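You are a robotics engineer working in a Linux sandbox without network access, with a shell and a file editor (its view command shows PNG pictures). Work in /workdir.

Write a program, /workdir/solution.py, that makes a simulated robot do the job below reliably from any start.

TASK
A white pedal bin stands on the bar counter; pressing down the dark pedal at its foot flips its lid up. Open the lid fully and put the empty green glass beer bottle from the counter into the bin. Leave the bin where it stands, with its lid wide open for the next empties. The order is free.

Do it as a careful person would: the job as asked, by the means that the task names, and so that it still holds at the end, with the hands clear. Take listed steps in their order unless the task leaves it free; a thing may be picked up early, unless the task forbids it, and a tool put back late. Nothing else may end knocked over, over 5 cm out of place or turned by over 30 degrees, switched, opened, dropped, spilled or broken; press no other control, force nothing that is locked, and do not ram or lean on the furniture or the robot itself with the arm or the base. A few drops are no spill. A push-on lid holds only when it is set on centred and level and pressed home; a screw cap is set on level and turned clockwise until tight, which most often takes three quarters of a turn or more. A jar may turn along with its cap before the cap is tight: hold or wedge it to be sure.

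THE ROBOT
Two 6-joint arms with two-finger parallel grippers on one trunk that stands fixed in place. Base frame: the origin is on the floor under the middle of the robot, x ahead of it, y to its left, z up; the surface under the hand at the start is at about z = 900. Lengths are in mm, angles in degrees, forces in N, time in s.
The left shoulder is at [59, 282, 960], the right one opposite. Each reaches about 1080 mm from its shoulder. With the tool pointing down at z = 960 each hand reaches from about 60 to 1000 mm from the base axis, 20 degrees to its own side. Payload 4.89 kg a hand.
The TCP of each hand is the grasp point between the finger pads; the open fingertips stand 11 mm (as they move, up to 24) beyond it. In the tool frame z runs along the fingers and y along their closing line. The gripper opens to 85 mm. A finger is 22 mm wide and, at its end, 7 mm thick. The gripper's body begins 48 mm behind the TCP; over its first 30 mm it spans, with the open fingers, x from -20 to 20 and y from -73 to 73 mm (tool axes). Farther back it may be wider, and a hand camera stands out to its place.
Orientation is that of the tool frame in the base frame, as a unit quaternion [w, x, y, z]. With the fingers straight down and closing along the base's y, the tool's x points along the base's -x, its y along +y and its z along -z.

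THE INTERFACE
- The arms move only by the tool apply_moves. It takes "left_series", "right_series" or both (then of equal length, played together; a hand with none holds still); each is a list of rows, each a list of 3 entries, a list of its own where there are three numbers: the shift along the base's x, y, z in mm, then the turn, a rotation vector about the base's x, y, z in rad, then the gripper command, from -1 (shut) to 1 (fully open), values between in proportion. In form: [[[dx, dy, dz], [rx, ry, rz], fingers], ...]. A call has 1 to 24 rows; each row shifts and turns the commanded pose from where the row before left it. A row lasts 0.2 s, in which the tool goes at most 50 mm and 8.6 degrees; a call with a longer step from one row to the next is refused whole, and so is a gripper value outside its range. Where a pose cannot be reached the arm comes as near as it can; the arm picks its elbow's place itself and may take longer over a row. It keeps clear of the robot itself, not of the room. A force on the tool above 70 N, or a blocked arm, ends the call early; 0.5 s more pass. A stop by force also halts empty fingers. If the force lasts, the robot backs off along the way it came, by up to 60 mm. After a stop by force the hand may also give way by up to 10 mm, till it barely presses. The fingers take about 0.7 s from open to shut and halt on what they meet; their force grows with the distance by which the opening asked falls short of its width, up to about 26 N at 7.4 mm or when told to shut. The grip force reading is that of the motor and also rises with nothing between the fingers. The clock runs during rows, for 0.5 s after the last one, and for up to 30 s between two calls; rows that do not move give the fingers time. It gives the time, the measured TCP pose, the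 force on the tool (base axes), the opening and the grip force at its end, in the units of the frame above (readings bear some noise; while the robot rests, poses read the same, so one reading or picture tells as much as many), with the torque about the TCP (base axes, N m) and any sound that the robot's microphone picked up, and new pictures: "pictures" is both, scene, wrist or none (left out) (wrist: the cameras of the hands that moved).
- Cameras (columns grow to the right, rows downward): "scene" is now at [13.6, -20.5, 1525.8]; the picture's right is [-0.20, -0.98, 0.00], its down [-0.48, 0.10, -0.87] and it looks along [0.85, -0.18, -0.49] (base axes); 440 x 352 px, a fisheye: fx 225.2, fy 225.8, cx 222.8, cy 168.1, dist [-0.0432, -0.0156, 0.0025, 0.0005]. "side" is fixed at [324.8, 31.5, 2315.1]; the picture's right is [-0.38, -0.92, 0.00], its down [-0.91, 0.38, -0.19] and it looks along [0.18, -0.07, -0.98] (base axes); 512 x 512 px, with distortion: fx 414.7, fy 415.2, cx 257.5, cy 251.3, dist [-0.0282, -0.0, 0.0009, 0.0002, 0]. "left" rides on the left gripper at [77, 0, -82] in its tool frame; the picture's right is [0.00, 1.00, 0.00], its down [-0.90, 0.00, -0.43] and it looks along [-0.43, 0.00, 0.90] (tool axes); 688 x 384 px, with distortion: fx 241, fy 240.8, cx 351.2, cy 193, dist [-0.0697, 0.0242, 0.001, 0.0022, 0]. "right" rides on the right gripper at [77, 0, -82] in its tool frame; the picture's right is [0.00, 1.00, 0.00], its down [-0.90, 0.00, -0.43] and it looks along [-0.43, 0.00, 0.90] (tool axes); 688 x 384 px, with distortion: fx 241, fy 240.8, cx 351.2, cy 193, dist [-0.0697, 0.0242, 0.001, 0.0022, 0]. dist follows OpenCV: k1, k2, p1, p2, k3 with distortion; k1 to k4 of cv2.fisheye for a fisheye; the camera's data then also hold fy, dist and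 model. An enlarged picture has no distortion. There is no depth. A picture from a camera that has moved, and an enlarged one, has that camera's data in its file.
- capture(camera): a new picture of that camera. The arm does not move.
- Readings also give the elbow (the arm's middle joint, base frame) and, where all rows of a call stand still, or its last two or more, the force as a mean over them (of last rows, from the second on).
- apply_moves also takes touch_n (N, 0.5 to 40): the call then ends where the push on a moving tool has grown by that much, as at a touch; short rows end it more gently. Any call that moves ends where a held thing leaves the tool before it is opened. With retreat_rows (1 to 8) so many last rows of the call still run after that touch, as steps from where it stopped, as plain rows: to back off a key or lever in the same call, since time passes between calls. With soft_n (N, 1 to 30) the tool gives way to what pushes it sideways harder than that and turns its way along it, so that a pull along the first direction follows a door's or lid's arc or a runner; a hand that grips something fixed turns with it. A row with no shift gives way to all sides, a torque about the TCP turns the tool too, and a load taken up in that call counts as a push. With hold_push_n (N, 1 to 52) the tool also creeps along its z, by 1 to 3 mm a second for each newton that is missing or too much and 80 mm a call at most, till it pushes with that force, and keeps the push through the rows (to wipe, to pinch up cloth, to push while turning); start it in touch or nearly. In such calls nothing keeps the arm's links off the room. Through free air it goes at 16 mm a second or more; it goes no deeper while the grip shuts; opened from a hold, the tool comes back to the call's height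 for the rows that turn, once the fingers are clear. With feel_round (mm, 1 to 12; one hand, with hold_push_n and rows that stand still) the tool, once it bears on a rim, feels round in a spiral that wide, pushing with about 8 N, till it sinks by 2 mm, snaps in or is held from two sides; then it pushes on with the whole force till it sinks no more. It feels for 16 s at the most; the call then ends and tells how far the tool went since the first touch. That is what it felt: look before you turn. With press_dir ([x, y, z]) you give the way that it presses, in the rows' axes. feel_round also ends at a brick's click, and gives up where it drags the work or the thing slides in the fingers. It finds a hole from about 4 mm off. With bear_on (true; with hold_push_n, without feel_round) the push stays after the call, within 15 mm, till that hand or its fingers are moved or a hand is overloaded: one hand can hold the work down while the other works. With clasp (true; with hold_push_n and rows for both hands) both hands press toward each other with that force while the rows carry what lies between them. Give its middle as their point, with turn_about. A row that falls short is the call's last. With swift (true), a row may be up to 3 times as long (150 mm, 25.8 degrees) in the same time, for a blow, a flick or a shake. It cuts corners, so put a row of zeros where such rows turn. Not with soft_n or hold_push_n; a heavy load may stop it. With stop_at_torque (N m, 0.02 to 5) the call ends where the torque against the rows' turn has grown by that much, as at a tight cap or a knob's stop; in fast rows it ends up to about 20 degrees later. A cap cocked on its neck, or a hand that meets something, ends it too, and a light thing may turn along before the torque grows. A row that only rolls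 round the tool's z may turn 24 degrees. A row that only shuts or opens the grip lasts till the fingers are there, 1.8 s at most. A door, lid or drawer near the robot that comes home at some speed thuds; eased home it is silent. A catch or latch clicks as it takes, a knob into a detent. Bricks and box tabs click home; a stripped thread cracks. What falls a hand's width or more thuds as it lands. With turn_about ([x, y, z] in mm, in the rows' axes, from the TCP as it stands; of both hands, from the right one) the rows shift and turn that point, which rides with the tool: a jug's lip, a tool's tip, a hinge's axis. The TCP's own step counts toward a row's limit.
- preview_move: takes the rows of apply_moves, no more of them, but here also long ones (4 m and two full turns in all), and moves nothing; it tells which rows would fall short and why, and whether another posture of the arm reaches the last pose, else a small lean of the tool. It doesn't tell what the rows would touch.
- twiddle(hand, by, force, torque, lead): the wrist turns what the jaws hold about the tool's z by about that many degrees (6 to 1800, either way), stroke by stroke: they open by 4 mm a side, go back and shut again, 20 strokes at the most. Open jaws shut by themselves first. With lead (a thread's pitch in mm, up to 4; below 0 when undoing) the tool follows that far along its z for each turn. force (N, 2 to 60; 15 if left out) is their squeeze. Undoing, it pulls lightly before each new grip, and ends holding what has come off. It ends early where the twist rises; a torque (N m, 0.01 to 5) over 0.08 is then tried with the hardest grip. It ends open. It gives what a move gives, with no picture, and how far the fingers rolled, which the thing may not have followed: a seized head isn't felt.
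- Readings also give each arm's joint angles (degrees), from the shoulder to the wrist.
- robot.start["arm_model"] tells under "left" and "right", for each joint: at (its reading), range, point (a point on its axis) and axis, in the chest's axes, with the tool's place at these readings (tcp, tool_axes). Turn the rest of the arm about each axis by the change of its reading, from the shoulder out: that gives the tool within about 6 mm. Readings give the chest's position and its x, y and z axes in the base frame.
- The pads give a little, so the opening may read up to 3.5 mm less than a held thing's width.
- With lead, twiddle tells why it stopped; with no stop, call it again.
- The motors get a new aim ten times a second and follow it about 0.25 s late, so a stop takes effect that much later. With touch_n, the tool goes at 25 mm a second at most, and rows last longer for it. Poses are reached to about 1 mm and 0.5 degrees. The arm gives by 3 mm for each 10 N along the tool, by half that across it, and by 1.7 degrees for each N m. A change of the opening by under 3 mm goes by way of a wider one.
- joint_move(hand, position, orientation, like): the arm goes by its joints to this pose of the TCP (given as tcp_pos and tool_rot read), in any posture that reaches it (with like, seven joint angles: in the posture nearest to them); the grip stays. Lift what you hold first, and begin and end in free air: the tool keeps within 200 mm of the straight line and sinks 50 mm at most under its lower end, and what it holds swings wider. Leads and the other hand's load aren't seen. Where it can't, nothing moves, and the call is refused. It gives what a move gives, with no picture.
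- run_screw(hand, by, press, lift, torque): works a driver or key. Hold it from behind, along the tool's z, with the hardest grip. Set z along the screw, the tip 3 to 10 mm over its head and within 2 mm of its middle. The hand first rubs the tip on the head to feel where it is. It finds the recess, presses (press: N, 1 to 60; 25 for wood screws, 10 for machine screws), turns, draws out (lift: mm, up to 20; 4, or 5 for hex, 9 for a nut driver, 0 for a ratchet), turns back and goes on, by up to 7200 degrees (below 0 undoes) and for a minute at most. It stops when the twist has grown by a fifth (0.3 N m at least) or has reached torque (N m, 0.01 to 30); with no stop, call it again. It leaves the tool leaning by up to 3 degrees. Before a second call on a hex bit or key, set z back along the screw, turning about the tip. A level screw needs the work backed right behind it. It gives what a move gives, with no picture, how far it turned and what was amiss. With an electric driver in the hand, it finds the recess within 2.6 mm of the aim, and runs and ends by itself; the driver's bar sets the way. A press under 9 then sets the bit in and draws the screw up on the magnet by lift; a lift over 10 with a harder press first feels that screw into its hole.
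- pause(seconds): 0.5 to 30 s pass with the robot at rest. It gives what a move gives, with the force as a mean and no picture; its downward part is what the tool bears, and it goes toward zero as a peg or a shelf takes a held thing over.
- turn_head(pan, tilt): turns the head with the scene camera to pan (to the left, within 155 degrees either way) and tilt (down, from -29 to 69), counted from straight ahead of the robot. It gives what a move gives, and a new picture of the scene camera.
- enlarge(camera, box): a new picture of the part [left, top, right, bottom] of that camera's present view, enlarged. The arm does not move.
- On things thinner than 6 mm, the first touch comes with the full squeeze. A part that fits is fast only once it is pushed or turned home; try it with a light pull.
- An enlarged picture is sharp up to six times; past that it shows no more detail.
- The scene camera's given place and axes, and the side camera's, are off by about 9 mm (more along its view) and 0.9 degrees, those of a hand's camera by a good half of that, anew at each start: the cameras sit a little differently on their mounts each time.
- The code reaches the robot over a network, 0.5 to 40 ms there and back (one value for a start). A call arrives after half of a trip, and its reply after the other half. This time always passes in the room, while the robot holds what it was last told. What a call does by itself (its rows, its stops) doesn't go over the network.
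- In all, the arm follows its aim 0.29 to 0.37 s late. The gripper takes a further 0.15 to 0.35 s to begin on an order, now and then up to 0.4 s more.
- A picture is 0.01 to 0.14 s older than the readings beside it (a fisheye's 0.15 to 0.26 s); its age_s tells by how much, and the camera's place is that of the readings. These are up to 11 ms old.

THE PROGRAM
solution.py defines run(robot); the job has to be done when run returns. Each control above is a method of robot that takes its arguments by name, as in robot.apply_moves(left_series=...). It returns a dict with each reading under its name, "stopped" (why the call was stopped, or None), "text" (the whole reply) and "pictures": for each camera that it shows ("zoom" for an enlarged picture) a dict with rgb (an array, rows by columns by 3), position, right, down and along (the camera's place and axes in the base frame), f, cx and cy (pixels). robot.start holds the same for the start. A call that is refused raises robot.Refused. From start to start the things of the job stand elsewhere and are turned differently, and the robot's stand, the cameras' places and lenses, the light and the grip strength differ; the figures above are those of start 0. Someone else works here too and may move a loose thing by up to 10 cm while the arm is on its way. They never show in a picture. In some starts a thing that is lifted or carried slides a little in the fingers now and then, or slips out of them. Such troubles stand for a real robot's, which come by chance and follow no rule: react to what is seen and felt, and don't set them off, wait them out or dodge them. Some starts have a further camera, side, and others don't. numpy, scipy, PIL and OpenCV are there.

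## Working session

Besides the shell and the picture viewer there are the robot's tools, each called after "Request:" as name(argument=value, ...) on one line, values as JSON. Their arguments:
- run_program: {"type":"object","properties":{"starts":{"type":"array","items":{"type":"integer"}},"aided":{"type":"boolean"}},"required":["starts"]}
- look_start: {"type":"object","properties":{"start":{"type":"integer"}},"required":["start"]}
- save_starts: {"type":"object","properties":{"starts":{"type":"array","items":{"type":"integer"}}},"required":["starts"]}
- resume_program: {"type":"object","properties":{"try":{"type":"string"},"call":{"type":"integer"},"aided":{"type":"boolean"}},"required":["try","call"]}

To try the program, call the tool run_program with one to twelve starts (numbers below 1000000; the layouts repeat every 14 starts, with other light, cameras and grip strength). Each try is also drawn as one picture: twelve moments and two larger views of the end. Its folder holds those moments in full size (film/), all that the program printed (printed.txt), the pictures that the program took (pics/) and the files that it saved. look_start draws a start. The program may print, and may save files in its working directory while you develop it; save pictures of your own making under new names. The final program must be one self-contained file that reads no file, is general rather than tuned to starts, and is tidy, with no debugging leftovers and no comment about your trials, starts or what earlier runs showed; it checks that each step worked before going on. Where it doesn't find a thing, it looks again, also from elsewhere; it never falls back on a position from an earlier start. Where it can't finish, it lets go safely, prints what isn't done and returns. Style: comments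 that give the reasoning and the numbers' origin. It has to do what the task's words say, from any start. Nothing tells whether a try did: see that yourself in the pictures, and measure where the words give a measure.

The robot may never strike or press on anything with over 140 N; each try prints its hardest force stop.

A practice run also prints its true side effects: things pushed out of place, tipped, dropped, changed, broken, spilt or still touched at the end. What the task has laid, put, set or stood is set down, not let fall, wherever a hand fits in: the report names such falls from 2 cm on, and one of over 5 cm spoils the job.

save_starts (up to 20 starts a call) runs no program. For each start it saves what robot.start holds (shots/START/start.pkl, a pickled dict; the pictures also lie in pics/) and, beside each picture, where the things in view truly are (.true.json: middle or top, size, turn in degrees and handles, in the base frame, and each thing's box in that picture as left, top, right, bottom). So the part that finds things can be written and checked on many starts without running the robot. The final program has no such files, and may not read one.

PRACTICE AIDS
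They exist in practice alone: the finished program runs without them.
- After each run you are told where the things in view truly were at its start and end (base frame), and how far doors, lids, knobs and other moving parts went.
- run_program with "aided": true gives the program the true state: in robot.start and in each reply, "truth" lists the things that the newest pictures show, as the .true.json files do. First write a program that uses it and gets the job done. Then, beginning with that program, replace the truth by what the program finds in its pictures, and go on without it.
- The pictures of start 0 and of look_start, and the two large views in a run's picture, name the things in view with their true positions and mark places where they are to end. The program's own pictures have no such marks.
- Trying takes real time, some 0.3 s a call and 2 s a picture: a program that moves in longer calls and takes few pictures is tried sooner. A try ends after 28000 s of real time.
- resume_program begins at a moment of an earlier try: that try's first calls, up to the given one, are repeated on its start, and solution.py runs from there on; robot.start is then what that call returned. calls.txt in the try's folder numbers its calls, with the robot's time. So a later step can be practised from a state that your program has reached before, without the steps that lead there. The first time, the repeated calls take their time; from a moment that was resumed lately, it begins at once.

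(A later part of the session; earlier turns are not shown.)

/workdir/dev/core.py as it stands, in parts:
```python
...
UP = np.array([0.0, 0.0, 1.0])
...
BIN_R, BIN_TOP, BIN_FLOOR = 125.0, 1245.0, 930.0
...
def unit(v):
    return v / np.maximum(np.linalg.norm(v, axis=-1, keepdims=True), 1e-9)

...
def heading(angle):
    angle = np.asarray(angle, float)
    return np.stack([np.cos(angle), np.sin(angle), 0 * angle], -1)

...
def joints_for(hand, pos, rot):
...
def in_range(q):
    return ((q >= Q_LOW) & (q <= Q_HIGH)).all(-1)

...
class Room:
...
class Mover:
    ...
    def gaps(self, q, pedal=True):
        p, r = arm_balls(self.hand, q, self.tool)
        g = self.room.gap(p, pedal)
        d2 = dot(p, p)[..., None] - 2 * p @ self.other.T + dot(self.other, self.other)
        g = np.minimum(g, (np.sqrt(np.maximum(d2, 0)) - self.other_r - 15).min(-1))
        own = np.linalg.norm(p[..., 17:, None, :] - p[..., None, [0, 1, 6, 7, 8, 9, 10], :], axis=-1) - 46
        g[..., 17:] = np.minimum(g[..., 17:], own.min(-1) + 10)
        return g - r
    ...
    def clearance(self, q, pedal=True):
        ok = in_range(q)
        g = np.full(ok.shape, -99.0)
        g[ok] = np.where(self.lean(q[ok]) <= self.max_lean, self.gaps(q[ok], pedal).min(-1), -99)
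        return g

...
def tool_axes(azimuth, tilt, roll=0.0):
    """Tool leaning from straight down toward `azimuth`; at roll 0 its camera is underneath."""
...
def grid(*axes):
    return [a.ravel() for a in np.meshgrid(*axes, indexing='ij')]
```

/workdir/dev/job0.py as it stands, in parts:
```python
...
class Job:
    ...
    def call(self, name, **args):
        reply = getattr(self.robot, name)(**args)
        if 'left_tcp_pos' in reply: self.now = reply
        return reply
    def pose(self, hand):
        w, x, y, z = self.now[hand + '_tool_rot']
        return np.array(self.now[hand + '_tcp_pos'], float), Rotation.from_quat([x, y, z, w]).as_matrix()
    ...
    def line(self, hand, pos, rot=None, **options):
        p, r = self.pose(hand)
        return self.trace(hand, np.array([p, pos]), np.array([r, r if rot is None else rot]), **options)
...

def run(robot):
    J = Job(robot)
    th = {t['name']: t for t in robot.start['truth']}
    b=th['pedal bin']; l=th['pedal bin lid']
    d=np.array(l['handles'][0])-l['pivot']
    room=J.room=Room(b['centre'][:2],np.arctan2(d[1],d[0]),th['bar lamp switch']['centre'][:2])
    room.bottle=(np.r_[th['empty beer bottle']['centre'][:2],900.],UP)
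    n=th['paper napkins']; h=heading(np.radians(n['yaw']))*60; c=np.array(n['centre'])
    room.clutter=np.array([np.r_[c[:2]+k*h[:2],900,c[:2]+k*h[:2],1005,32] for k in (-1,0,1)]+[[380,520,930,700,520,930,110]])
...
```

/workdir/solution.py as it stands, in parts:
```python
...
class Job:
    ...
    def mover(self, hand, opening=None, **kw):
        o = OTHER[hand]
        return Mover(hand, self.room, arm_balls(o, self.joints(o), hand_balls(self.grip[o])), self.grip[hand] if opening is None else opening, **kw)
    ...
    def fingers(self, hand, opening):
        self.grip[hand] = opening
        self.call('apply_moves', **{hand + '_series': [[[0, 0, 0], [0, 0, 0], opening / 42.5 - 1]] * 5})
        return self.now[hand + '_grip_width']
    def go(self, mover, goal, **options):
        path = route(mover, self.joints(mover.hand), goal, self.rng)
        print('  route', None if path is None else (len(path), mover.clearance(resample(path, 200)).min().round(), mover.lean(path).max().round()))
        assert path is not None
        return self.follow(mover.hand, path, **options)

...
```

```bash
cd /workdir; cut -c1-330 runs/003_start7/printed.txt | sed "s/('empty beer bottle'[^)]*), ('pedal bin', [^)]*),//" | head -40; cat runs/003_start7/calls.txt | tr '\n' ';'
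```

```text
  route (16, np.float64(69.0), np.float64(0.0))
  route (16, np.float64(69.0), np.float64(0.0))
  route (47, np.float64(26.0), np.float64(0.0))
  stop left stopped in row 12 (left hand): the force on the tool changed by as much as was asked; the commanded pose now lies on the row's line, as far along as the tool got 20 [-0.1, -0.5, 0.9]
touch [501.56583447 -99.7        950.04035094]
touch 20.1 [('pedal bin lid', -0.0, [658.0, -100.0, 1263.0], None),  ('pedal', 0.0, [509.0, -100.0, 939.0], None)]
[501.5 -99.7 949.9] [0.4, 0.3, 6.1] None []
 21.4 [('pedal bin lid', -0.0, [658.0, -100.0, 1263.0], None),  ('pedal', 0.0, [509.0, -100.0, 939.0], None)]
[501.4 -99.6 949.8] [-0.7, 1.1, 12.8] None []
 22.6 [('pedal bin lid', 0.0, [658.0, -100.0, 1263.0], None),  ('pedal', 0.0, [509.0, -100.0, 939.0], None)]
[501.2 -99.5 947.2] [0.1, 1.6, 13.8] None []
 23.8 [('pedal bin lid', 5.9, [660.0, -100.0, 1276.0], None),  ('pedal', 0.6, [509.0, -100.0, 937.0], None)]
[501.3 -99.5 944.5] [0.4, 0.2, 12.8] None []
 25.0 [('pedal bin lid', 12.7, [664.0, -100.0, 1290.0], None),  ('pedal', 1.2, [509.0, -100.0, 934.0], None)]
[501.2 -99.4 941.6] [-0.9, 2.0, 11.8] None []
 26.3 [('pedal bin lid', 19.0, [669.0, -100.0, 1303.0], None),  ('pedal', 1.8, [509.0, -100.0, 931.0], None)]
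[501.3 -99.5 938.6] [-0.5, 1.0, 11.7] None []
 27.5 [('pedal bin lid', 25.7, [677.0, -100.0, 1316.0], None),  ('pedal', 2.4, [509.0, -100.0, 929.0], None)]
[501.5 -99.5 935.2] [-1.0, 1.1, 11.4] None []
 28.7 [('pedal bin lid', 34.4, [688.0, -100.0, 1332.0], None),  ('pedal', 3.3, [509.0, -100.0, 925.0], None)]
[501.7 -99.3 931.3] [0.1, 0.8, 9.7] None [('heard', 'click')]
 29.9 [('pedal bin lid', 42.7, [701.0, -100.0, 1345.0], None),  ('pedal', 4.1, [509.0, -100.0, 922.0], None)]
[501.7 -99.4 927.6] [-0.7, 1.1, 9.0] None []
 31.2 [('pedal bin lid', 51.3, [716.0, -100.0, 1356.0], None),  ('pedal', 4.9, [510.0, -100.0, 918.0], None)]
[501.7 -99.5 924.3] [3.1, -0.5, 7.2] None []
 32.4 [('pedal bin lid', 59.3, [732.0, -100.0, 1365.0], None),  ('pedal', 5.6, [510.0, -100.0, 915.0], None)]
[501.8 -99.3 920.3] [1.7, -0.8, 7.2] None []
 33.6 [('pedal bin lid', 68.2, [750.0, -100.0, 1371.0], None),  ('pedal', 6.5, [510.0, -100.0, 911.0], None)]
[501.8 -99.3 920.2] [-0.7, 1.6, 11.8] None []
 34.8 [('pedal bin lid', 68.2, [750.0, -100.0, 1371.0], None),  ('pedal', 6.5, [510.0, -100.0, 911.0], None)]
[501.7 -99.3 920.1] [-0.6, 2.3, 18.6] None []
 36.1 [('pedal bin lid', 68.2, [750.0, -100.0, 1371.0], None),  ('pedal', 6.5, [510.0, -100.0, 911.0], None)]
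[501.6 -99.3 920. ] [-0.5, 2.7, 23.3] None []
 37.3 [('pedal bin lid', 68.3, [750.0, -100.0, 1371.0], None),  ('pedal', 6.5, [510.0, -100.0, 911.0], None)]
  stop left None 12 [0.5, -0.8, 0.1]
lifted 40.1 [('pedal bin lid', -0.0, [658.0, -100.0, 1263.0], None),  ('pedal', -0.0, [509.0, -100.0, 939.0], None)]
  route (46, np.float64(26.0), np.float64(0.0))
parked 49.1 [('pedal bin lid', -0.0, [658.0, -100.0, 1263.0], None), ('empty beer bottle', None, [420.0, -336.0, 1014.0], 0), ('pedal bin', None, [659.0, -100.0, 1072.0], 0)]
Traceback (most recent call last):
1 1.6 s apply_moves;2 3.9 s apply_moves;3 5.5 s apply_moves;4 7.8 s apply_moves;5 9.0 s turn_head;6 11.4 s apply_moves;7 17.2 s apply_moves;8 20.1 s apply_moves;9 21.4 s apply_moves;10 22.6 s apply_moves;11 23.8 s apply_moves;12 25.0 s apply_moves;13 26.3 s apply_moves;14 27.5 s apply_moves;15 28.7 s apply_moves;16 29.9 s apply_moves;17 31.2 s apply_moves;18 32.4 s apply_moves;19 33.6 s apply_moves;20 34.8 s apply_moves;21 36.1 s apply_moves;22 37.3 s apply_moves;23 40.1 s apply_moves;24 43.7 s pause;25 43.7 s enlarge;26 49.1 s apply_moves;
```

View /workdir/runs/003_start7/film.png

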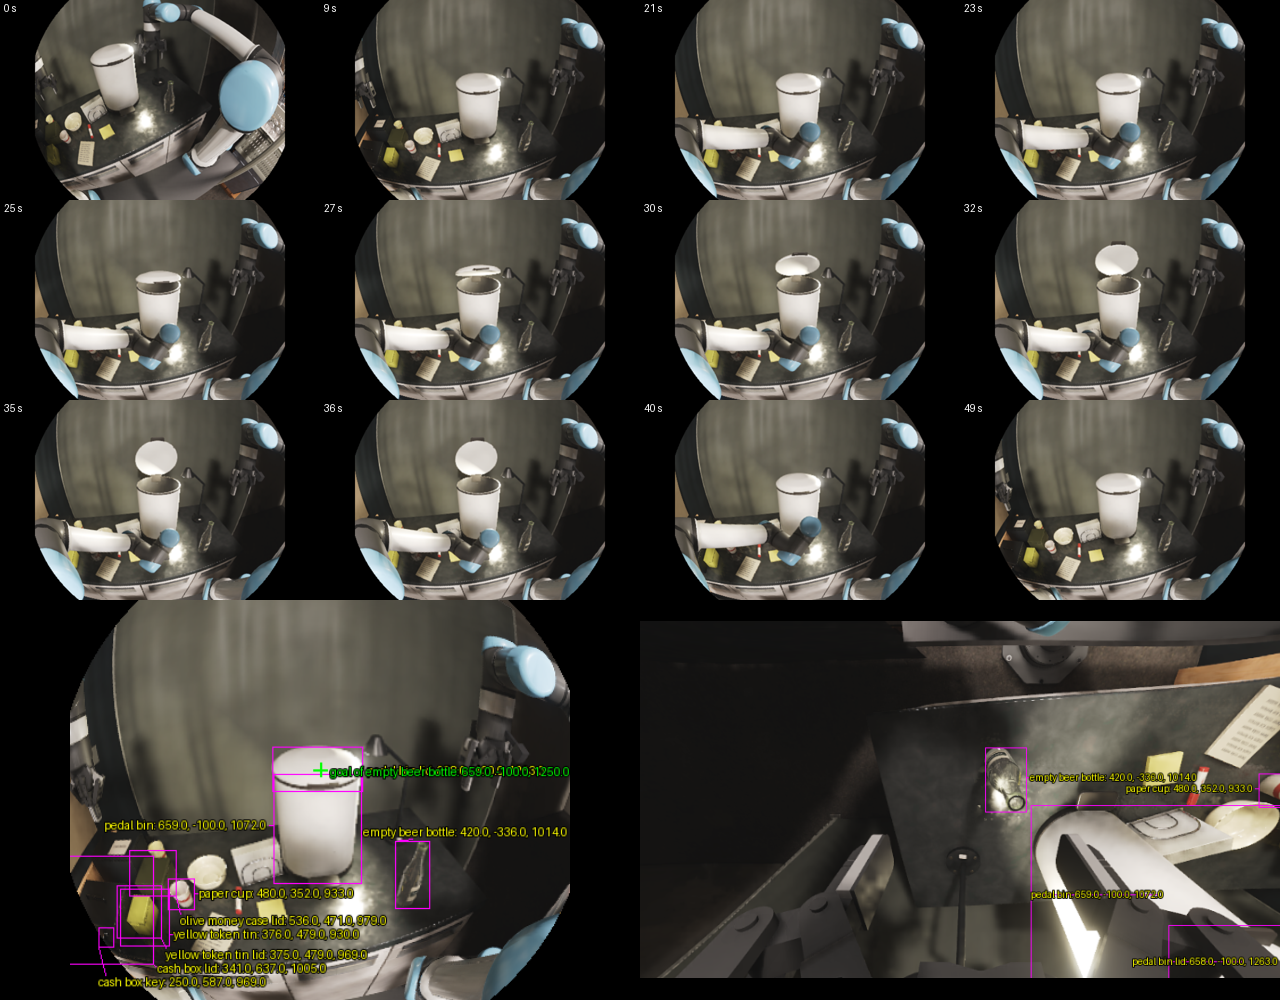

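```bash
cd /workdir/dev; python3 - <<'E'
s=open('job0.py').read()
open('jobbase.py','w').write(s[:s.index('def run(robot)')])
E
cat > exp1.py <<'E'
def run(robot):
    J = Job(robot); J.grip['left']=0
    def state(tag):
        t={t['name']: t for t in J.now.get('truth',[])}
        print(tag, J.now['time_s'], J.now['stopped'], J.now.get('heard'), J.now['left_force'], J.now['left_tcp_pos'], [(v.get('now'),v['centre'],v.get('tilt')) for k,v in t.items() if 'bin' in k or k=='pedal'])
    p0=J.pose('left')[0]
    for steps in ([10,10,10,4],[12,12,12],[18,18],[8,28],[36],[40]):
        J.call('apply_moves',left_series=[[[0,0,-s],[0,0,0],-1] for s in steps],pictures='scene'); state(steps)
        J.call('pause',seconds=1); J.call('capture',camera='scene'); state('  later')
        J.line('left',p0+2*UP,pace=6,pictures='scene'); J.line('left',p0,pace=6,pictures='scene'); state('  up')
        if [t for t in J.now['truth'] if t['name']=='pedal bin lid'][0]['now']>80: break
E
cat core.py jobbase.py exp1.py > ../solution.py
```

```text
(no output)
```

Request:
resume_program(try="003_start7", call=8, aided=true)

```text
start 7: the program ran to its end; ended at 58 s after 30 calls; force stops 0; side effects: bin pedal is still touched; picture: runs/004_start7/film.png
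truly, at the start (base frame, mm): pedal bin lid middle [658.0, -100.0, 1263.0], turned to -0.0 degrees (shut 0.0, open 94.0); empty beer bottle middle [420.0, -336.0, 1014.0], turned -61.0 degrees; pedal bin middle [659.0, -100.0, 1072.0], turned -90.0 degrees; paper cup middle [480.0, 352.0, 933.0], turned -90.0 degrees; cream bowl middle [576.0, 276.0, 928.0], turned -90.0 degrees; olive money case lid middle [536.0, 471.0, 979.0], turned to -0.0 degrees (shut 0.0, open 95.0); paper napkins middle [596.0, 100.0, 966.0], turned -70.0 degrees; marker pen middle [486.0, 166.0, 909.0], turned 5.0 degrees; pedal middle [509.0, -100.0, 939.0], turned to -0.0 degrees (shut 0.0, open 6.0); yellow token tin lid middle [375.0, 479.0, 969.0], turned to -0.0 degrees (shut 0.0, open 95.0); olive money case middle [537.0, 471.0, 935.0], turned -86.0 degrees; order pad middle [350.0, 227.0, 904.0], turned -110.0 degrees; napkin holder middle [596.0, 100.0, 947.0], turned -70.0 degrees; bar lamp switch middle [690.0, -421.0, 919.0], turned to 10.0 degrees (shut -10.0, open 10.0); yellow token tin middle [376.0, 479.0, 930.0], turned -86.0 degrees; paper cup middle [660.0, 505.0, 943.0], turned -90.0 degrees
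truly, at the end (base frame, mm): pedal bin lid middle [658.0, -100.0, 1263.0], turned to -0.0 degrees (shut 0.0, open 94.0); empty beer bottle middle [420.0, -336.0, 1014.0], turned -61.0 degrees; pedal bin middle [659.0, -100.0, 1072.0], turned -90.0 degrees; pedal middle [510.0, -101.0, 939.0], turned to 0.0 degrees (shut 0.0, open 6.0); sticky notes middle [442.0, 64.0, 905.0], turned -80.0 degrees; paper napkins middle [596.0, 100.0, 966.0], turned -70.0 degrees; napkin holder middle [596.0, 100.0, 947.0], turned -70.0 degrees; marker pen middle [486.0, 166.0, 909.0], turned 5.0 degrees; order pad middle [350.0, 227.0, 904.0], turned -110.0 degrees; bar lamp switch middle [690.0, -421.0, 919.0], turned to 10.0 degrees (shut -10.0, open 10.0); cream bowl middle [576.0, 276.0, 928.0], turned -90.0 degrees
truly, parts that move: pedal bin lid turns from 0 (shut) to 94 (open) degrees: -0 at the start, -0 to 71.4 on the way, -0 at the end; olive money case lid turns from 0 (shut) to 95 (open) degrees: -0 at the start, -0 to -0 on the way, -0 at the end; pedal turns from 0 (shut) to 6 (open) degrees: -0 at the start, -0 to 6.5 on the way, 0 at the end; yellow token tin lid turns from 0 (shut) to 95 (open) degrees: -0 at the start, -0 to -0 on the way, -0 at the end; bar lamp switch turns from -10 (shut) to 10 (open) degrees: 10 at the start, 10 to 10 on the way, 10 at the end; cash box lid turns from 0 (shut) to 100 (open) degrees: -0 at the start, -0 to -0 on the way, -0 at the end; cash box key turns from 0 (shut) to 90 (open) degrees: -0 at the start, -0 to -0 on the way, -0 at the end
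, -100.0, 911.0], None)]
  later 29.6 None None [-1.6, 2.4, 15.7] [488.4, -99.5, 939.9] [(68.2, [750.0, -100.0, 1371.0], None), (None, [659.0, -100.0, 1072.0], 0), (6.5, [510.0, -100.0, 911.0], None)]
  up 33.2 None thud [-0.6, 1.8, 8.0] [487.5, -99.4, 969.6] [(-0.0, [658.0, -100.0, 1263.0], None), (None, [659.0, -100.0, 1072.0], 0), (0.0, [509.0, -100.0, 939.0], None)]
[18, 18] 34.3 None click [1.2, 5.0, 18.8] [488.5, -99.5, 939.8] [(68.9, [752.0, -100.0, 1372.0], None), (None, [659.0, -100.0, 1072.0], 0), (6.5, [510.0, -100.0, 911.0], None)]
  later 35.8 None None [1.2, 4.3, 18.4] [488.5, -99.5, 939.8] [(68.2, [751.0, -100.0, 1371.0], None), (None, [659.0, -100.0, 1072.0], 0), (6.5, [510.0, -100.0, 911.0], None)]
  up 39.5 None thud [-3.5, -0.4, 8.0] [487.1, -99.9, 969.8] [(-0.0, [658.0, -100.0, 1263.0], None), (None, [659.0, -100.0, 1072.0], 0), (0.0, [509.0, -100.0, 939.0], None)]
[8, 28] 40.5 None click [-0.2, 2.8, 16.9] [487.7, -99.9, 939.6] [(69.3, [753.0, -100.0, 1372.0], None), (None, [659.0, -100.0, 1072.0], 0), (6.5, [510.0, -100.0, 911.0], None)]
  later 42.0 None None [-0.3, 3.0, 16.1] [487.7, -99.9, 939.7] [(68.2, [751.0, -100.0, 1371.0], None), (None, [659.0, -100.0, 1072.0], 0), (6.5, [510.0, -100.0, 911.0], None)]
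  up 45.7 None thud [-2.0, 2.0, 6.3] [487.5, -99.2, 969.8] [(-0.0, [658.0, -100.0, 1263.0], None), (None, [659.0, -100.0, 1072.0], 0), (0.0, [509.0, -100.0, 939.0], None)]
[36] 46.6 None click [-1.0, 1.9, 18.2] [488.2, -99.4, 939.9] [(69.9, [754.0, -100.0, 1372.0], None), (None, [659.0, -100.0, 1072.0], 0), (6.5, [511.0, -100.0, 911.0], None)]
  later 48.1 None None [-0.5, 1.9, 18.7] [488.3, -99.4, 939.9] [(68.2, [751.0, -100.0, 1371.0], None), (None, [659.0, -100.0, 1072.0], 0), (6.5, [511.0, -100.0, 911.0], None)]
  up 51.8 None thud [-0.1, 0.8, 8.3] [488.0, -99.2, 969.8] [(-0.0, [658.0, -100.0, 1263.0], None), (None, [659.0, -100.0, 1072.0], 0), (0.0, [509.0, -100.0, 939.0], None)]
[40] 52.6 None click [3.0, 2.6, 29.3] [488.4, -99.1, 939.8] [(71.4, [758.0, -100.0, 1373.0], None), (None, [660.0, -100.0, 1072.0], 0), (6.5, [511.0, -100.0, 911.0], None)]
  later 54.2 None None [2.3, 1.8, 28.4] [488.4, -99.1, 939.8] [(68.3, [751.0, -100.0, 1371.0], None), (None, [659.0, -100.0, 1072.0], 0), (6.5, [511.0, -101.0, 911.0], None)]
  stop left None 11 [0.1, 0.8, 7.9]
  up 57.9 None thud [0.4, 0.4, 5.9] [486.9, -99.7, 969.8] [(-0.0, [658.0, -100.0, 1263.0], None), (None, [659.0, -100.0, 1072.0], 0), (0.0, [510.0, -101.0, 939.0], None)]
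```

```bash
cd /workdir/dev; cat > exp1.py <<'E'
def run(robot):
    J = Job(robot); J.grip['left']=0
    def state(tag):
        t={t['name']: t for t in J.now.get('truth',[])}
        print(tag, J.now['time_s'], J.now['stopped'], J.now.get('heard'), J.now['left_force'], J.now['left_tcp_pos'], [(v.get('now'),v['centre'],v.get('tilt')) for k,v in t.items() if 'bin' in k or k=='pedal'])
    p0=J.pose('left')[0]
    for steps in ([49,-14],[25,25,-15],[30,30,-25],[20,49,-34],[80,-45]):
        J.call('apply_moves',left_series=[[[0,0,-s],[0,0,0],-1] for s in steps],pictures='scene',swift=max(steps)>50); state(steps)
        J.call('pause',seconds=1); J.call('capture',camera='scene'); state('  later')
        J.line('left',p0+8*UP,pace=6); J.line('left',p0,pace=6,pictures='scene'); state('  up')
        if [t for t in J.now['truth'] if t['name']=='pedal bin lid'][0]['now']>80: break
E
cat core.py jobbase.py exp1.py > ../solution.py
```

```text
(no output)
```

Request:
resume_program(try="003_start7", call=8, aided=true)

```text
start 7: the program ran to its end; ended at 53 s after 25 calls; force stops 3, the hardest at 70 N; side effects: none; picture: runs/005_start7/film.png
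truly, at the start (base frame, mm): pedal bin lid middle [658.0, -100.0, 1263.0], turned to -0.0 degrees (shut 0.0, open 94.0); empty beer bottle middle [420.0, -336.0, 1014.0], turned -61.0 degrees; pedal bin middle [659.0, -100.0, 1072.0], turned -90.0 degrees; paper cup middle [480.0, 352.0, 933.0], turned -90.0 degrees; cream bowl middle [576.0, 276.0, 928.0], turned -90.0 degrees; olive money case lid middle [536.0, 471.0, 979.0], turned to -0.0 degrees (shut 0.0, open 95.0); paper napkins middle [596.0, 100.0, 966.0], turned -70.0 degrees; marker pen middle [486.0, 166.0, 909.0], turned 5.0 degrees; pedal middle [509.0, -100.0, 939.0], turned to -0.0 degrees (shut 0.0, open 6.0); yellow token tin lid middle [375.0, 479.0, 969.0], turned to -0.0 degrees (shut 0.0, open 95.0); olive money case middle [537.0, 471.0, 935.0], turned -86.0 degrees; order pad middle [350.0, 227.0, 904.0], turned -110.0 degrees; napkin holder middle [596.0, 100.0, 947.0], turned -70.0 degrees; bar lamp switch middle [690.0, -421.0, 919.0], turned to 10.0 degrees (shut -10.0, open 10.0); yellow token tin middle [376.0, 479.0, 930.0], turned -86.0 degrees; paper cup middle [660.0, 505.0, 943.0], turned -90.0 degrees
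truly, at the end (base frame, mm): pedal bin lid middle [772.0, -99.0, 1375.0], turned to 77.1 degrees (shut 0.0, open 94.0); empty beer bottle middle [420.0, -336.0, 1014.0], turned -61.0 degrees; pedal bin middle [661.0, -100.0, 1072.0], turned -90.0 degrees; pedal middle [511.0, -101.0, 939.0], turned to -0.0 degrees (shut 0.0, open 6.0); sticky notes middle [442.0, 64.0, 905.0], turned -80.0 degrees; paper napkins middle [596.0, 100.0, 966.0], turned -70.0 degrees; napkin holder middle [596.0, 100.0, 947.0], turned -70.0 degrees; marker pen middle [486.0, 166.0, 909.0], turned 5.0 degrees; order pad middle [350.0, 227.0, 904.0], turned -110.0 degrees; bar lamp switch middle [690.0, -421.0, 919.0], turned to 10.0 degrees (shut -10.0, open 10.0); cream bowl middle [576.0, 276.0, 928.0], turned -90.0 degrees
truly, parts that move: pedal bin lid turns from 0 (shut) to 94 (open) degrees: -0 at the start, -0 to 78.1 on the way, 77.1 at the end; olive money case lid turns from 0 (shut) to 95 (open) degrees: -0 at the start, -0 to -0 on the way, -0 at the end; pedal turns from 0 (shut) to 6 (open) degrees: -0 at the start, -0 to 6.5 on the way, -0 at the end; yellow token tin lid turns from 0 (shut) to 95 (open) degrees: -0 at the start, -0 to -0 on the way, -0 at the end; bar lamp switch turns from -10 (shut) to 10 (open) degrees: 10 at the start, 10 to 10 on the way, 10 at the end
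its limit at 70 N (the readings are from after the stop); the commanded pose is now the measured one click [-1.1, 0.7, 0.2] [488.8, -99.3, 940.1] [(68.5, [751.0, -100.0, 1371.0], None), (None, [659.0, -100.0, 1072.0], 0), (6.5, [510.0, -100.0, 911.0], None)]
  later 29.4 None None [0.3, 0.1, 3.4] [488.8, -99.4, 940.6] [(67.1, [748.0, -100.0, 1371.0], None), (None, [659.0, -100.0, 1072.0], 0), (6.4, [510.0, -100.0, 912.0], None)]
  up 33.3 None None [-0.3, 0.7, 0.2] [486.7, -99.8, 970.0] [(-0.0, [658.0, -100.0, 1263.0], None), (None, [659.0, -100.0, 1072.0], 0), (-0.0, [509.0, -100.0, 939.0], None)]
[30, 30, -25] 34.5 None click [2.3, 1.3, 9.5] [488.3, -100.4, 939.8] [(73.8, [763.0, -99.0, 1374.0], None), (None, [660.0, -100.0, 1072.0], 0), (6.5, [511.0, -101.0, 911.0], None)]
  later 36.0 None None [2.0, 0.3, 9.4] [488.3, -100.4, 939.8] [(68.2, [751.0, -99.0, 1371.0], None), (None, [660.0, -100.0, 1072.0], 0), (6.5, [511.0, -101.0, 911.0], None)]
  up 39.9 None None [-0.3, 0.3, 0.6] [487.1, -99.3, 969.9] [(-0.0, [659.0, -100.0, 1263.0], None), (None, [660.0, -100.0, 1072.0], 0), (0.0, [510.0, -101.0, 939.0], None)]
[20, 49, -34] 41.2 stopped in row 3 (left hand): the force on the tool passed its limit at 70 N (the readings are from after the stop); the commanded pose is now the measured one click [-1.5, -0.2, 2.3] [487.6, -100.4, 939.8] [(78.1, [773.0, -99.0, 1375.0], None), (None, [660.0, -100.0, 1072.0], 0), (6.5, [512.0, -101.0, 911.0], None)]
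  later 42.7 None None [-1.5, -0.6, 2.8] [487.6, -100.3, 939.8] [(78.0, [773.0, -99.0, 1375.0], None), (None, [660.0, -100.0, 1072.0], 0), (6.5, [512.0, -101.0, 911.0], None)]
  up 46.6 None None [-0.1, 0.2, 0.7] [487.3, -99.3, 969.6] [(77.9, [773.0, -99.0, 1375.0], None), (None, [660.0, -100.0, 1072.0], 0), (-0.0, [510.0, -101.0, 939.0], None)]
[80, -45] 47.5 stopped in row 2 (left hand): the force on the tool passed its limit at 70 N (the readings are from after the stop); the commanded pose is now the measured one click [-1.5, -0.7, 5.1] [487.3, -100.5, 939.6] [(77.3, [772.0, -99.0, 1375.0], None), (None, [661.0, -100.0, 1072.0], 0), (6.5, [512.0, -101.0, 911.0], None)]
  later 49.0 None None [0.7, -0.3, 2.1] [488.2, -100.9, 939.7] [(77.2, [772.0, -99.0, 1375.0], None), (None, [661.0, -100.0, 1072.0], 0), (6.5, [512.0, -101.0, 911.0], None)]
  up 52.9 None None [-0.2, 0.7, 0.2] [487.7, -98.7, 969.6] [(77.1, [772.0, -99.0, 1375.0], None), (None, [661.0, -100.0, 1072.0], 0), (-0.0, [511.0, -101.0, 939.0], None)]
```

```bash
cd /workdir/dev; head -3 ../runs/005_start7/printed.txt | cut -c1-300; cat > exp1.py <<'E'
def run(robot):
    J = Job(robot); J.grip['left']=0
    def state(tag):
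        t={t['name']: t for t in J.now.get('truth',[])}
        print(tag, J.now['time_s'], (J.now['stopped'] or '')[:90], J.now.get('heard'), J.now['left_force'], J.now['left_tcp_pos'], [(v.get('now'),v['centre'],v.get('tilt')) for k,v in t.items() if 'bin' in k or k=='pedal'])
    p0=J.pose('left')[0]
    for up,steps in ((30,[66]),(30,[75,-15]),(30,[90,-40]),(60,[100,-10]),(60,[120,-50]),(60,[140,-80]),(30,[120,-80])):
        J.line('left',p0+up*UP,pace=10); J.line('left',p0+up*UP,pace=10,pictures='scene'); state('  up')
        if [t for t in J.now['truth'] if t['name']=='pedal bin lid'][0]['now']>60: break
        J.call('apply_moves',left_series=[[[0,0,-s],[0,0,0],-1] for s in steps],pictures='scene',swift=max(steps)>50); state((up,steps))
E
cat core.py jobbase.py exp1.py > ../solution.py
```

```text
[49, -14] 21.1 None click [1.9, 1.2, 10.2] [488.4, -99.5, 940.1] [(68.2, [751.0, -100.0, 1371.0], None), (None, [659.0, -100.0, 1072.0], 0), (6.5, [510.0, -100.0, 911.0], None)]
  later 22.7 None None [1.5, 1.3, 10.3] [488.4, -99.5, 940.1] [(68.2, [750.0, -100.0, 1371.0], None), (None, [659.0, -100.0, 1072.0], 0), (6.5, [510.0, -100.0, 911.0], None)]
  up 26.6 None None [-0.6, -0.7, 0.4] [487.7, -99.3, 969.9] [(-0.0, [658.0, -100.0, 1263.0], None), (None, [659.0, -100.0, 1072.0], 0), (0.0, [509.0, -100.0, 939.0], None)]
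```

Request:
resume_program(try="003_start7", call=8, aided=true)

```text
start 7: the program ran to its end; ended at 52 s after 21 calls; force stops 5, the hardest at 78 N; side effects: bin pedal is still touched; picture: runs/006_start7/film.png
truly, at the start (base frame, mm): pedal bin lid middle [658.0, -100.0, 1263.0], turned to -0.0 degrees (shut 0.0, open 94.0); empty beer bottle middle [420.0, -336.0, 1014.0], turned -61.0 degrees; pedal bin middle [659.0, -100.0, 1072.0], turned -90.0 degrees; paper cup middle [480.0, 352.0, 933.0], turned -90.0 degrees; cream bowl middle [576.0, 276.0, 928.0], turned -90.0 degrees; olive money case lid middle [536.0, 471.0, 979.0], turned to -0.0 degrees (shut 0.0, open 95.0); paper napkins middle [596.0, 100.0, 966.0], turned -70.0 degrees; marker pen middle [486.0, 166.0, 909.0], turned 5.0 degrees; pedal middle [509.0, -100.0, 939.0], turned to -0.0 degrees (shut 0.0, open 6.0); yellow token tin lid middle [375.0, 479.0, 969.0], turned to -0.0 degrees (shut 0.0, open 95.0); olive money case middle [537.0, 471.0, 935.0], turned -86.0 degrees; order pad middle [350.0, 227.0, 904.0], turned -110.0 degrees; napkin holder middle [596.0, 100.0, 947.0], turned -70.0 degrees; bar lamp switch middle [690.0, -421.0, 919.0], turned to 10.0 degrees (shut -10.0, open 10.0); yellow token tin middle [376.0, 479.0, 930.0], turned -86.0 degrees; paper cup middle [660.0, 505.0, 943.0], turned -90.0 degrees
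truly, at the end (base frame, mm): pedal bin lid middle [671.0, -98.0, 1299.0], turned to 16.6 degrees (shut 0.0, open 94.0); empty beer bottle middle [420.0, -336.0, 1014.0], turned -61.0 degrees; pedal bin middle [663.0, -98.0, 1072.0], turned -89.0 degrees; pedal middle [513.0, -102.0, 932.0], turned to 1.6 degrees (shut 0.0, open 6.0); sticky notes middle [442.0, 64.0, 905.0], turned -80.0 degrees; paper napkins middle [596.0, 100.0, 966.0], turned -70.0 degrees; napkin holder middle [596.0, 100.0, 947.0], turned -70.0 degrees; marker pen middle [486.0, 166.0, 909.0], turned 5.0 degrees; order pad middle [350.0, 227.0, 904.0], turned -110.0 degrees; bar lamp switch middle [690.0, -421.0, 919.0], turned to 10.0 degrees (shut -10.0, open 10.0); cream bowl middle [576.0, 276.0, 928.0], turned -90.0 degrees
truly, parts that move: pedal bin lid turns from 0 (shut) to 94 (open) degrees: -0 at the start, -0 to 64.6 on the way, 16.6 at the end; olive money case lid turns from 0 (shut) to 95 (open) degrees: -0 at the start, -0 to -0 on the way, -0 at the end; pedal turns from 0 (shut) to 6 (open) degrees: -0 at the start, -0 to 6.2 on the way, 1.6 at the end; yellow token tin lid turns from 0 (shut) to 95 (open) degrees: -0 at the start, -0 to -0 on the way, -0 at the end; bar lamp switch turns from -10 (shut) to 10 (open) degrees: 10 at the start, 10 to 10 on the way, 10 at the end
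8, 999.8] [(-0.0, [659.0, -100.0, 1263.0], None), (None, [660.0, -100.0, 1072.0], 0), (-0.0, [510.0, -100.0, 939.0], None)]
(30, [75, -15]) 28.9  click [1.2, -2.5, 7.6] [488.0, -99.7, 943.9] [(59.7, [734.0, -99.0, 1365.0], None), (None, [660.0, -100.0, 1072.0], 0), (5.7, [511.0, -101.0, 915.0], None)]
  up 32.5  None [0.0, 0.6, 0.8] [487.5, -99.2, 1000.3] [(-0.0, [659.0, -100.0, 1263.0], None), (None, [660.0, -100.0, 1072.0], 0), (-0.0, [510.0, -101.0, 939.0], None)]
(30, [90, -40]) 33.5 stopped in row 2 (left hand): the force on the tool passed its limit at 70 N (the readings thud [-1.6, 0.5, 4.6] [488.0, -99.3, 969.8] [(-0.0, [659.0, -100.0, 1263.0], None), (None, [660.0, -100.0, 1072.0], 0), (0.0, [510.0, -101.0, 939.0], None)]
  up 37.3  None [0.1, 0.1, -0.9] [487.6, -99.1, 1029.2] [(-0.0, [659.0, -100.0, 1263.0], None), (None, [660.0, -100.0, 1072.0], 0), (-0.0, [510.0, -101.0, 939.0], None)]
(60, [100, -10]) 38.5 stopped in row 2 (left hand): the force on the tool passed its limit at 70 N (the readings thud [-0.6, -0.1, 3.6] [488.4, -99.4, 969.7] [(-0.0, [660.0, -100.0, 1263.0], None), (None, [661.0, -100.0, 1072.0], 0), (0.0, [511.0, -101.0, 939.0], None)]
  up 42.3  None [-0.3, -0.1, 0.3] [487.5, -100.2, 1030.3] [(-0.0, [660.0, -100.0, 1263.0], None), (None, [661.0, -100.0, 1072.0], 0), (-0.0, [511.0, -101.0, 939.0], None)]
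(60, [120, -50]) 43.3 stopped in row 2 (left hand): the force on the tool passed its limit at 70 N (the readings thud [-0.9, 0.5, 4.9] [487.6, -100.7, 970.0] [(-0.0, [660.0, -100.0, 1263.0], None), (None, [661.0, -100.0, 1072.0], 0), (0.0, [511.0, -101.0, 939.0], None)]
  up 46.9  None [0.4, 0.1, 0.8] [487.7, -99.8, 1030.6] [(-0.0, [660.0, -100.0, 1263.0], None), (None, [661.0, -100.0, 1072.0], 0), (-0.0, [511.0, -101.0, 939.0], None)]
(60, [140, -80]) 47.9 stopped in row 2 (left hand): the force on the tool passed its limit at 70 N (the readings thud [-0.2, 0.8, 7.8] [488.6, -101.0, 969.8] [(-0.0, [661.0, -99.0, 1263.0], None), (None, [662.0, -99.0, 1072.0], 0), (0.0, [512.0, -101.0, 939.0], None)]
  up 51.1  None [-0.1, -0.8, 0.4] [487.9, -99.0, 999.6] [(-0.0, [661.0, -99.0, 1263.0], None), (None, [662.0, -99.0, 1072.0], 0), (-0.0, [512.0, -101.0, 939.0], None)]
(30, [120, -80]) 52.1 stopped in row 2 (left hand): the force on the tool passed its limit at 78 N (the readings None [-1.5, 0.5, 8.2] [489.2, -101.4, 962.2] [(16.8, [672.0, -98.0, 1299.0], None), (None, [663.0, -98.0, 1072.0], 0), (1.6, [513.0, -102.0, 932.0], None)]
```

```bash
cd /workdir; cut -c1-330 runs/006_start7/printed.txt
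```

```text
  up 23.4  None [0.8, 0.2, 1.4] [487.9, -99.3, 999.4] [(-0.0, [658.0, -100.0, 1263.0], None), (None, [659.0, -100.0, 1072.0], 0), (-0.0, [509.0, -100.0, 939.0], None)]
(30, [66]) 24.2  click [4.6, -2.8, 10.7] [489.1, -100.6, 941.5] [(64.6, [743.0, -100.0, 1369.0], None), (None, [660.0, -100.0, 1072.0], 0), (6.2, [511.0, -100.0, 913.0], None)]
  up 27.9  None [-1.0, -0.6, -0.2] [487.3, -99.8, 999.8] [(-0.0, [659.0, -100.0, 1263.0], None), (None, [660.0, -100.0, 1072.0], 0), (-0.0, [510.0, -100.0, 939.0], None)]
(30, [75, -15]) 28.9  click [1.2, -2.5, 7.6] [488.0, -99.7, 943.9] [(59.7, [734.0, -99.0, 1365.0], None), (None, [660.0, -100.0, 1072.0], 0), (5.7, [511.0, -101.0, 915.0], None)]
  up 32.5  None [0.0, 0.6, 0.8] [487.5, -99.2, 1000.3] [(-0.0, [659.0, -100.0, 1263.0], None), (None, [660.0, -100.0, 1072.0], 0), (-0.0, [510.0, -101.0, 939.0], None)]
(30, [90, -40]) 33.5 stopped in row 2 (left hand): the force on the tool passed its limit at 70 N (the readings thud [-1.6, 0.5, 4.6] [488.0, -99.3, 969.8] [(-0.0, [659.0, -100.0, 1263.0], None), (None, [660.0, -100.0, 1072.0], 0), (0.0, [510.0, -101.0, 939.0], None)]
  up 37.3  None [0.1, 0.1, -0.9] [487.6, -99.1, 1029.2] [(-0.0, [659.0, -100.0, 1263.0], None), (None, [660.0, -100.0, 1072.0], 0), (-0.0, [510.0, -101.0, 939.0], None)]
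(60, [100, -10]) 38.5 stopped in row 2 (left hand): the force on the tool passed its limit at 70 N (the readings thud [-0.6, -0.1, 3.6] [488.4, -99.4, 969.7] [(-0.0, [660.0, -100.0, 1263.0], None), (None, [661.0, -100.0, 1072.0], 0), (0.0, [511.0, -101.0, 939.0], None)]
  up 42.3  None [-0.3, -0.1, 0.3] [487.5, -100.2, 1030.3] [(-0.0, [660.0, -100.0, 1263.0], None), (None, [661.0, -100.0, 1072.0], 0), (-0.0, [511.0, -101.0, 939.0], None)]
(60, [120, -50]) 43.3 stopped in row 2 (left hand): the force on the tool passed its limit at 70 N (the readings thud [-0.9, 0.5, 4.9] [487.6, -100.7, 970.0] [(-0.0, [660.0, -100.0, 1263.0], None), (None, [661.0, -100.0, 1072.0], 0), (0.0, [511.0, -101.0, 939.0], None)]
  up 46.9  None [0.4, 0.1, 0.8] [487.7, -99.8, 1030.6] [(-0.0, [660.0, -100.0, 1263.0], None), (None, [661.0, -100.0, 1072.0], 0), (-0.0, [511.0, -101.0, 939.0], None)]
(60, [140, -80]) 47.9 stopped in row 2 (left hand): the force on the tool passed its limit at 70 N (the readings thud [-0.2, 0.8, 7.8] [488.6, -101.0, 969.8] [(-0.0, [661.0, -99.0, 1263.0], None), (None, [662.0, -99.0, 1072.0], 0), (0.0, [512.0, -101.0, 939.0], None)]
  up 51.1  None [-0.1, -0.8, 0.4] [487.9, -99.0, 999.6] [(-0.0, [661.0, -99.0, 1263.0], None), (None, [662.0, -99.0, 1072.0], 0), (-0.0, [512.0, -101.0, 939.0], None)]
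(30, [120, -80]) 52.1 stopped in row 2 (left hand): the force on the tool passed its limit at 78 N (the readings None [-1.5, 0.5, 8.2] [489.2, -101.4, 962.2] [(16.8, [672.0, -98.0, 1299.0], None), (None, [663.0, -98.0, 1072.0], 0), (1.6, [513.0, -102.0, 932.0], None)]
```

```bash
cd /workdir/dev; cat > exp2.py <<'E'
def lid_point(room,angle,a,v,b):
    t=np.radians(angle); f=heading(room.facing)
    return room.bin+np.multiply.outer(-BIN_R+a*np.cos(t)-b*np.sin(t),f)+np.multiply.outer(v,np.cross(UP,f))+np.multiply.outer(1249+a*np.sin(t)+b*np.cos(t),UP)
def run(robot):
    J = Job(robot); J.grip['left']=0
    room=J.room=Room([659,-100],np.pi,[690,-421]); room.bottle=(np.array([420,-336,900.]),UP); room.lid=(68,)
    room.clutter=np.array([[596,60,900,596,140,1000,40],[380,480,930,700,480,930,110.]])
    def state(tag):
        t={t['name']: t for t in J.now.get('truth',[])}
        print(tag, J.now['time_s'], (J.now['stopped'] or '')[:60], J.now.get('heard'), J.now['right_force'], J.now['right_tcp_pos'], [(v.get('now'),v['centre'],v.get('tilt')) for k,v in t.items() if 'bin' in k or 'beer' in k])
    hand='right'
    def look(cam,target,zoom=None):
        cam=np.array(cam,float); d=unit(np.array(target,float)-cam)
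        C=tool_axes(np.degrees(np.arctan2(d[1],d[0])),np.degrees(np.arccos(-d[2])),np.arange(-180,180,15))
        R=C@Rotation.from_euler('y',25.5,degrees=True).as_matrix()
        q=joints_for(hand,cam-R@[77,0,-82],R); mv=J.mover(hand); c=mv.clearance(q); k=np.argmax(np.minimum(c,35)-np.nan_to_num(np.abs(q[:,5]))*3); print('look',c[k])
        if c[k]<15: return
        J.go(mv,q[k],pictures='wrist'); J.call('enlarge',camera=hand,box=zoom or [180,95,520,290])
    look([440,-450,1330],[700,-340,1280]); look([640,-650,1330],[700,-340,1280]); look([560,-330,1500],[700,-340,1250])
    look([400,-640,1100],[420,-336,1020],[120,60,580,330])
    J.fingers(hand,0); mv=J.mover(hand)
    az,ti,ro,a,v=grid(np.arange(-60,100,15),[45,60,75,90],np.arange(0,360,45),[70,110,150,190],[-60,-30,0,30,60])
    R=tool_axes(az,ti,ro); cs=[]
    for ang,b in ((68,-40),(68,-6),(81,-6),(94,-6)):
        room.lid=(ang,); qq=joints_for(hand,lid_point(room,ang,a,v,b)-24*R[...,2],R); ok=in_range(qq); c=np.full(len(qq),-99.)
        g=mv.gaps(qq[ok]); g[:,[17,18,21,22]]+=30; c[ok]=g.min(-1); cs.append(c)
    c=np.min(cs,0); k=np.argmax(np.minimum(c,25)+a*0.02); print('push',c[k],az[k],ti[k],ro[k],a[k],v[k])
    room.lid=(68,)
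    J.go(mv,joints_for(hand,lid_point(room,68,a[k],v[k],-40)-24*R[k,:,2],R[k]),pictures='both'); state('standoff')
    for ang in (66,70,74,80,86,90,94,98,102):
        ok=J.line(hand,lid_point(room,ang,a[k],v[k],-6)-24*R[k,:,2],pace=5,touch_n=4,pictures='scene'); state(ang)
        if not ok: break
    J.line(hand,lid_point(room,80,a[k],v[k],-30)-24*R[k,:,2],pace=10,pictures='both'); state('back')
    room.lid=(94,)
    J.line('left',J.pose('left')[0]+75*UP,pace=8,pictures='scene'); state('released')
    J.go(J.mover('left'),joints_for('left',np.array([350,400,1330.]),tool_axes(0,0)))
    look([560,-100,1480],[680,-100,1100]); look([470,-250,1400],[790,-100,1370])
    J.fingers(hand,85)
    foot=room.bottle[0]; al=30
    R0=tool_axes(0,al); hold=(R0.T@(-205*UP),R0.T@UP)
    R=tool_axes(0,al)
    J.go(J.mover(hand),joints_for(hand,foot+205*UP-90*R[:,2],R),pictures='wrist')
    J.line(hand,foot+205*UP,pace=15,pictures='wrist')
    print('width',J.fingers(hand,0),J.now['right_finger_force'],J.now['right_force'])
    room.bottle=None
    J.line(hand,foot+250*UP,pace=12,pictures='both'); state('lifted'); r=J.call('pause',seconds=1); print({k:v for k,v in r.items() if 'right' in k and ('force' in k or 'torque' in k or 'grip' in k)})
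    mv=J.mover(hand,30,hold=hold)
    az,dx,dy=grid(np.arange(0,360,10.),np.arange(-60,61,20),np.arange(-60,61,20)); R=tool_axes(az,al)
    c=np.minimum(*[mv.clearance(joints_for(hand,room.bin+np.c_[dx,dy,0*dx+z+205],R)) for z in (940,1020)]); k=np.argmax(c-np.hypot(dx,dy)*.01); print('place',c[k],az[k],dx[k],dy[k])
    J.go(mv,joints_for(hand,room.bin+[dx[k],dy[k],1020+205],R[k]),pace=25,pictures='both'); state('in')
    J.line(hand,J.pose(hand)[0]-115*UP,pace=5,touch_n=3,pictures='both'); state('down')
    J.fingers(hand,55)
    J.line(hand,J.pose(hand)[0]-70*R[k,:,2],pace=12,pictures='both'); state('released')
    J.go(J.mover(hand),joints_for(hand,np.array([350,-400,1330.]),tool_axes(0,0)),pictures='both'); state('end')
E
cat core.py jobbase.py exp2.py > ../solution.py
```

```text
(no output)
```

Request:
resume_program(try="003_start7", call=20, aided=true)

```text
start 7: the program ran to its end; ended at 142 s after 39 calls; force stops 0; side effects: none; picture: runs/007_start7/film.png
truly, at the start (base frame, mm): pedal bin lid middle [658.0, -100.0, 1263.0], turned to -0.0 degrees (shut 0.0, open 94.0); empty beer bottle middle [420.0, -336.0, 1014.0], turned -61.0 degrees; pedal bin middle [659.0, -100.0, 1072.0], turned -90.0 degrees; paper cup middle [480.0, 352.0, 933.0], turned -90.0 degrees; cream bowl middle [576.0, 276.0, 928.0], turned -90.0 degrees; olive money case lid middle [536.0, 471.0, 979.0], turned to -0.0 degrees (shut 0.0, open 95.0); paper napkins middle [596.0, 100.0, 966.0], turned -70.0 degrees; marker pen middle [486.0, 166.0, 909.0], turned 5.0 degrees; pedal middle [509.0, -100.0, 939.0], turned to -0.0 degrees (shut 0.0, open 6.0); yellow token tin lid middle [375.0, 479.0, 969.0], turned to -0.0 degrees (shut 0.0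, open 95.0); olive money case middle [537.0, 471.0, 935.0], turned -86.0 degrees; order pad middle [350.0, 227.0, 904.0], turned -110.0 degrees; napkin holder middle [596.0, 100.0, 947.0], turned -70.0 degrees; bar lamp switch middle [690.0, -421.0, 919.0], turned to 10.0 degrees (shut -10.0, open 10.0); yellow token tin middle [376.0, 479.0, 930.0], turned -86.0 degrees; paper cup middle [660.0, 505.0, 943.0], turned -90.0 degrees
truly, at the end (base frame, mm): pedal bin lid middle [798.0, -109.0, 1374.0], turned to 94.0 degrees (shut 0.0, open 94.0); empty beer bottle middle [660.0, -86.0, 1038.0], turned -3.0 degrees; pedal bin middle [650.0, -111.0, 1072.0], turned -89.0 degrees; yellow token tin lid middle [375.0, 479.0, 969.0], turned to -0.0 degrees (shut 0.0, open 95.0); cash box lid middle [341.0, 637.0, 1005.0], turned to -0.0 degrees (shut 0.0, open 100.0); olive money case lid middle [536.0, 471.0, 979.0], turned to -0.0 degrees (shut 0.0, open 95.0); yellow token tin middle [376.0, 479.0, 930.0], turned -86.0 degrees; cash box key middle [250.0, 587.0, 969.0], turned to -0.0 degrees (shut 0.0, open 90.0); paper cup middle [480.0, 352.0, 933.0], turned -90.0 degrees
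truly, parts that move: pedal bin lid turns from 0 (shut) to 94 (open) degrees: -0 at the start, -0 to 94 on the way, 94 at the end; olive money case lid turns from 0 (shut) to 95 (open) degrees: -0 at the start, -0 to -0 on the way, -0 at the end; pedal turns from 0 (shut) to 6 (open) degrees: -0 at the start, -0 to 6.5 on the way, -0 at the end; yellow token tin lid turns from 0 (shut) to 95 (open) degrees: -0 at the start, -0 to -0 on the way, -0 at the end; bar lamp switch turns from -10 (shut) to 10 (open) degrees: 10 at the start, 10 to 10 on the way, 10 at the end; cash box lid turns from 0 (shut) to 100 (open) degrees: -0 at the start, -0 to -0 on the way, -0 at the end; cash box key turns from 0 (shut) to 90 (open) degrees: -0 at the start, -0 to -0 on the way, -0 at the end
014.0], 0), (None, [659.0, -100.0, 1072.0], 0)]
  stop right stopped in row 4 (right hand): the force on the tool changed by as much as was asked; the commanded pose now lies on the row's line, as far along as the tool got 10 [-2.0, -0.3, -0.9]
98 82.5 stopped in row 4 (right hand): the force on the tool changed None [-2.0, -0.3, -0.9] [771.0, -34.0, 1439.4] [(94.0, [807.0, -100.0, 1374.0], None), (None, [420.0, -336.0, 1014.0], 0), (None, [659.0, -100.0, 1072.0], 0)]
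back 85.2  None [0.1, -0.1, -0.1] [698.6, -34.9, 1431.2] [(94.0, [807.0, -100.0, 1374.0], None), (None, [420.0, -336.0, 1014.0], 0), (None, [659.0, -100.0, 1072.0], 0)]
released 88.2  None [0.4, 0.4, 0.4] [698.8, -34.7, 1431.1] [(94.0, [807.0, -100.0, 1374.0], None), (None, [420.0, -336.0, 1014.0], 0), (None, [659.0, -100.0, 1072.0], 0)]
  route (60, np.float64(25.0), np.float64(0.0))
look 113.18719896174844
  route (37, np.float64(41.0), np.float64(0.0))
look 83.92895330266686
  route (29, np.float64(84.0), np.float64(0.0))
  route (18, np.float64(51.0), np.float64(0.0))
width 27.2 40.6 [-0.1, -1.1, -0.1]
lifted 115.3  None [0.0, 0.2, -2.2] [420.4, -335.5, 1150.0] [(94.0, [807.0, -100.0, 1374.0], None), (None, [420.0, -336.0, 1059.0], 0), (None, [659.0, -100.0, 1072.0], 0)]
{'right_force': [0.1, 0.8, -2.6], 'right_mean force': [-0.04, 0.22, -2.13], 'right_ft_torque': [-0.02, -0.02, -0.01], 'right_grip_width': 27.2, 'right_finger_force': 40.9}
place 18.000000000000227 60.0 20 40
  route (58, np.float64(23.0), np.float64(26.0))
in 127.6  None [-0.4, -0.1, -1.9] [678.6, -60.2, 1225.2] [(94.0, [807.0, -100.0, 1374.0], None), (None, [675.0, -66.0, 1135.0], 5), (None, [659.0, -100.0, 1072.0], 0)]
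  stop right stopped in row 11 (right hand): the force on the tool changed by as much as was asked; the commanded pose now lies on the row's line, as far along as the tool got 21 [0.8, -0.3, -1.6]
down 133.7 stopped in row 11 (right hand): the force on the tool change None [0.8, -0.3, -1.6] [678.5, -60.5, 1130.7] [(94.0, [807.0, -100.0, 1374.0], None), (None, [675.0, -66.0, 1040.0], 5), (None, [659.0, -100.0, 1072.0], 0)]
released 138.0  None [3.8, 6.4, -3.5] [662.1, -89.1, 1190.0] [(94.0, [800.0, -108.0, 1374.0], None), (None, [662.0, -83.0, 1038.0], 0), (None, [652.0, -109.0, 1072.0], 0)]
  route (29, np.float64(-17.0), np.float64(0.0))
end 142.4  None [0.1, -0.3, -0.4] [348.1, -402.8, 1330.4] [(94.0, [798.0, -109.0, 1374.0], None), (None, [660.0, -86.0, 1038.0], 0), (None, [650.0, -111.0, 1072.0], 0)]
```

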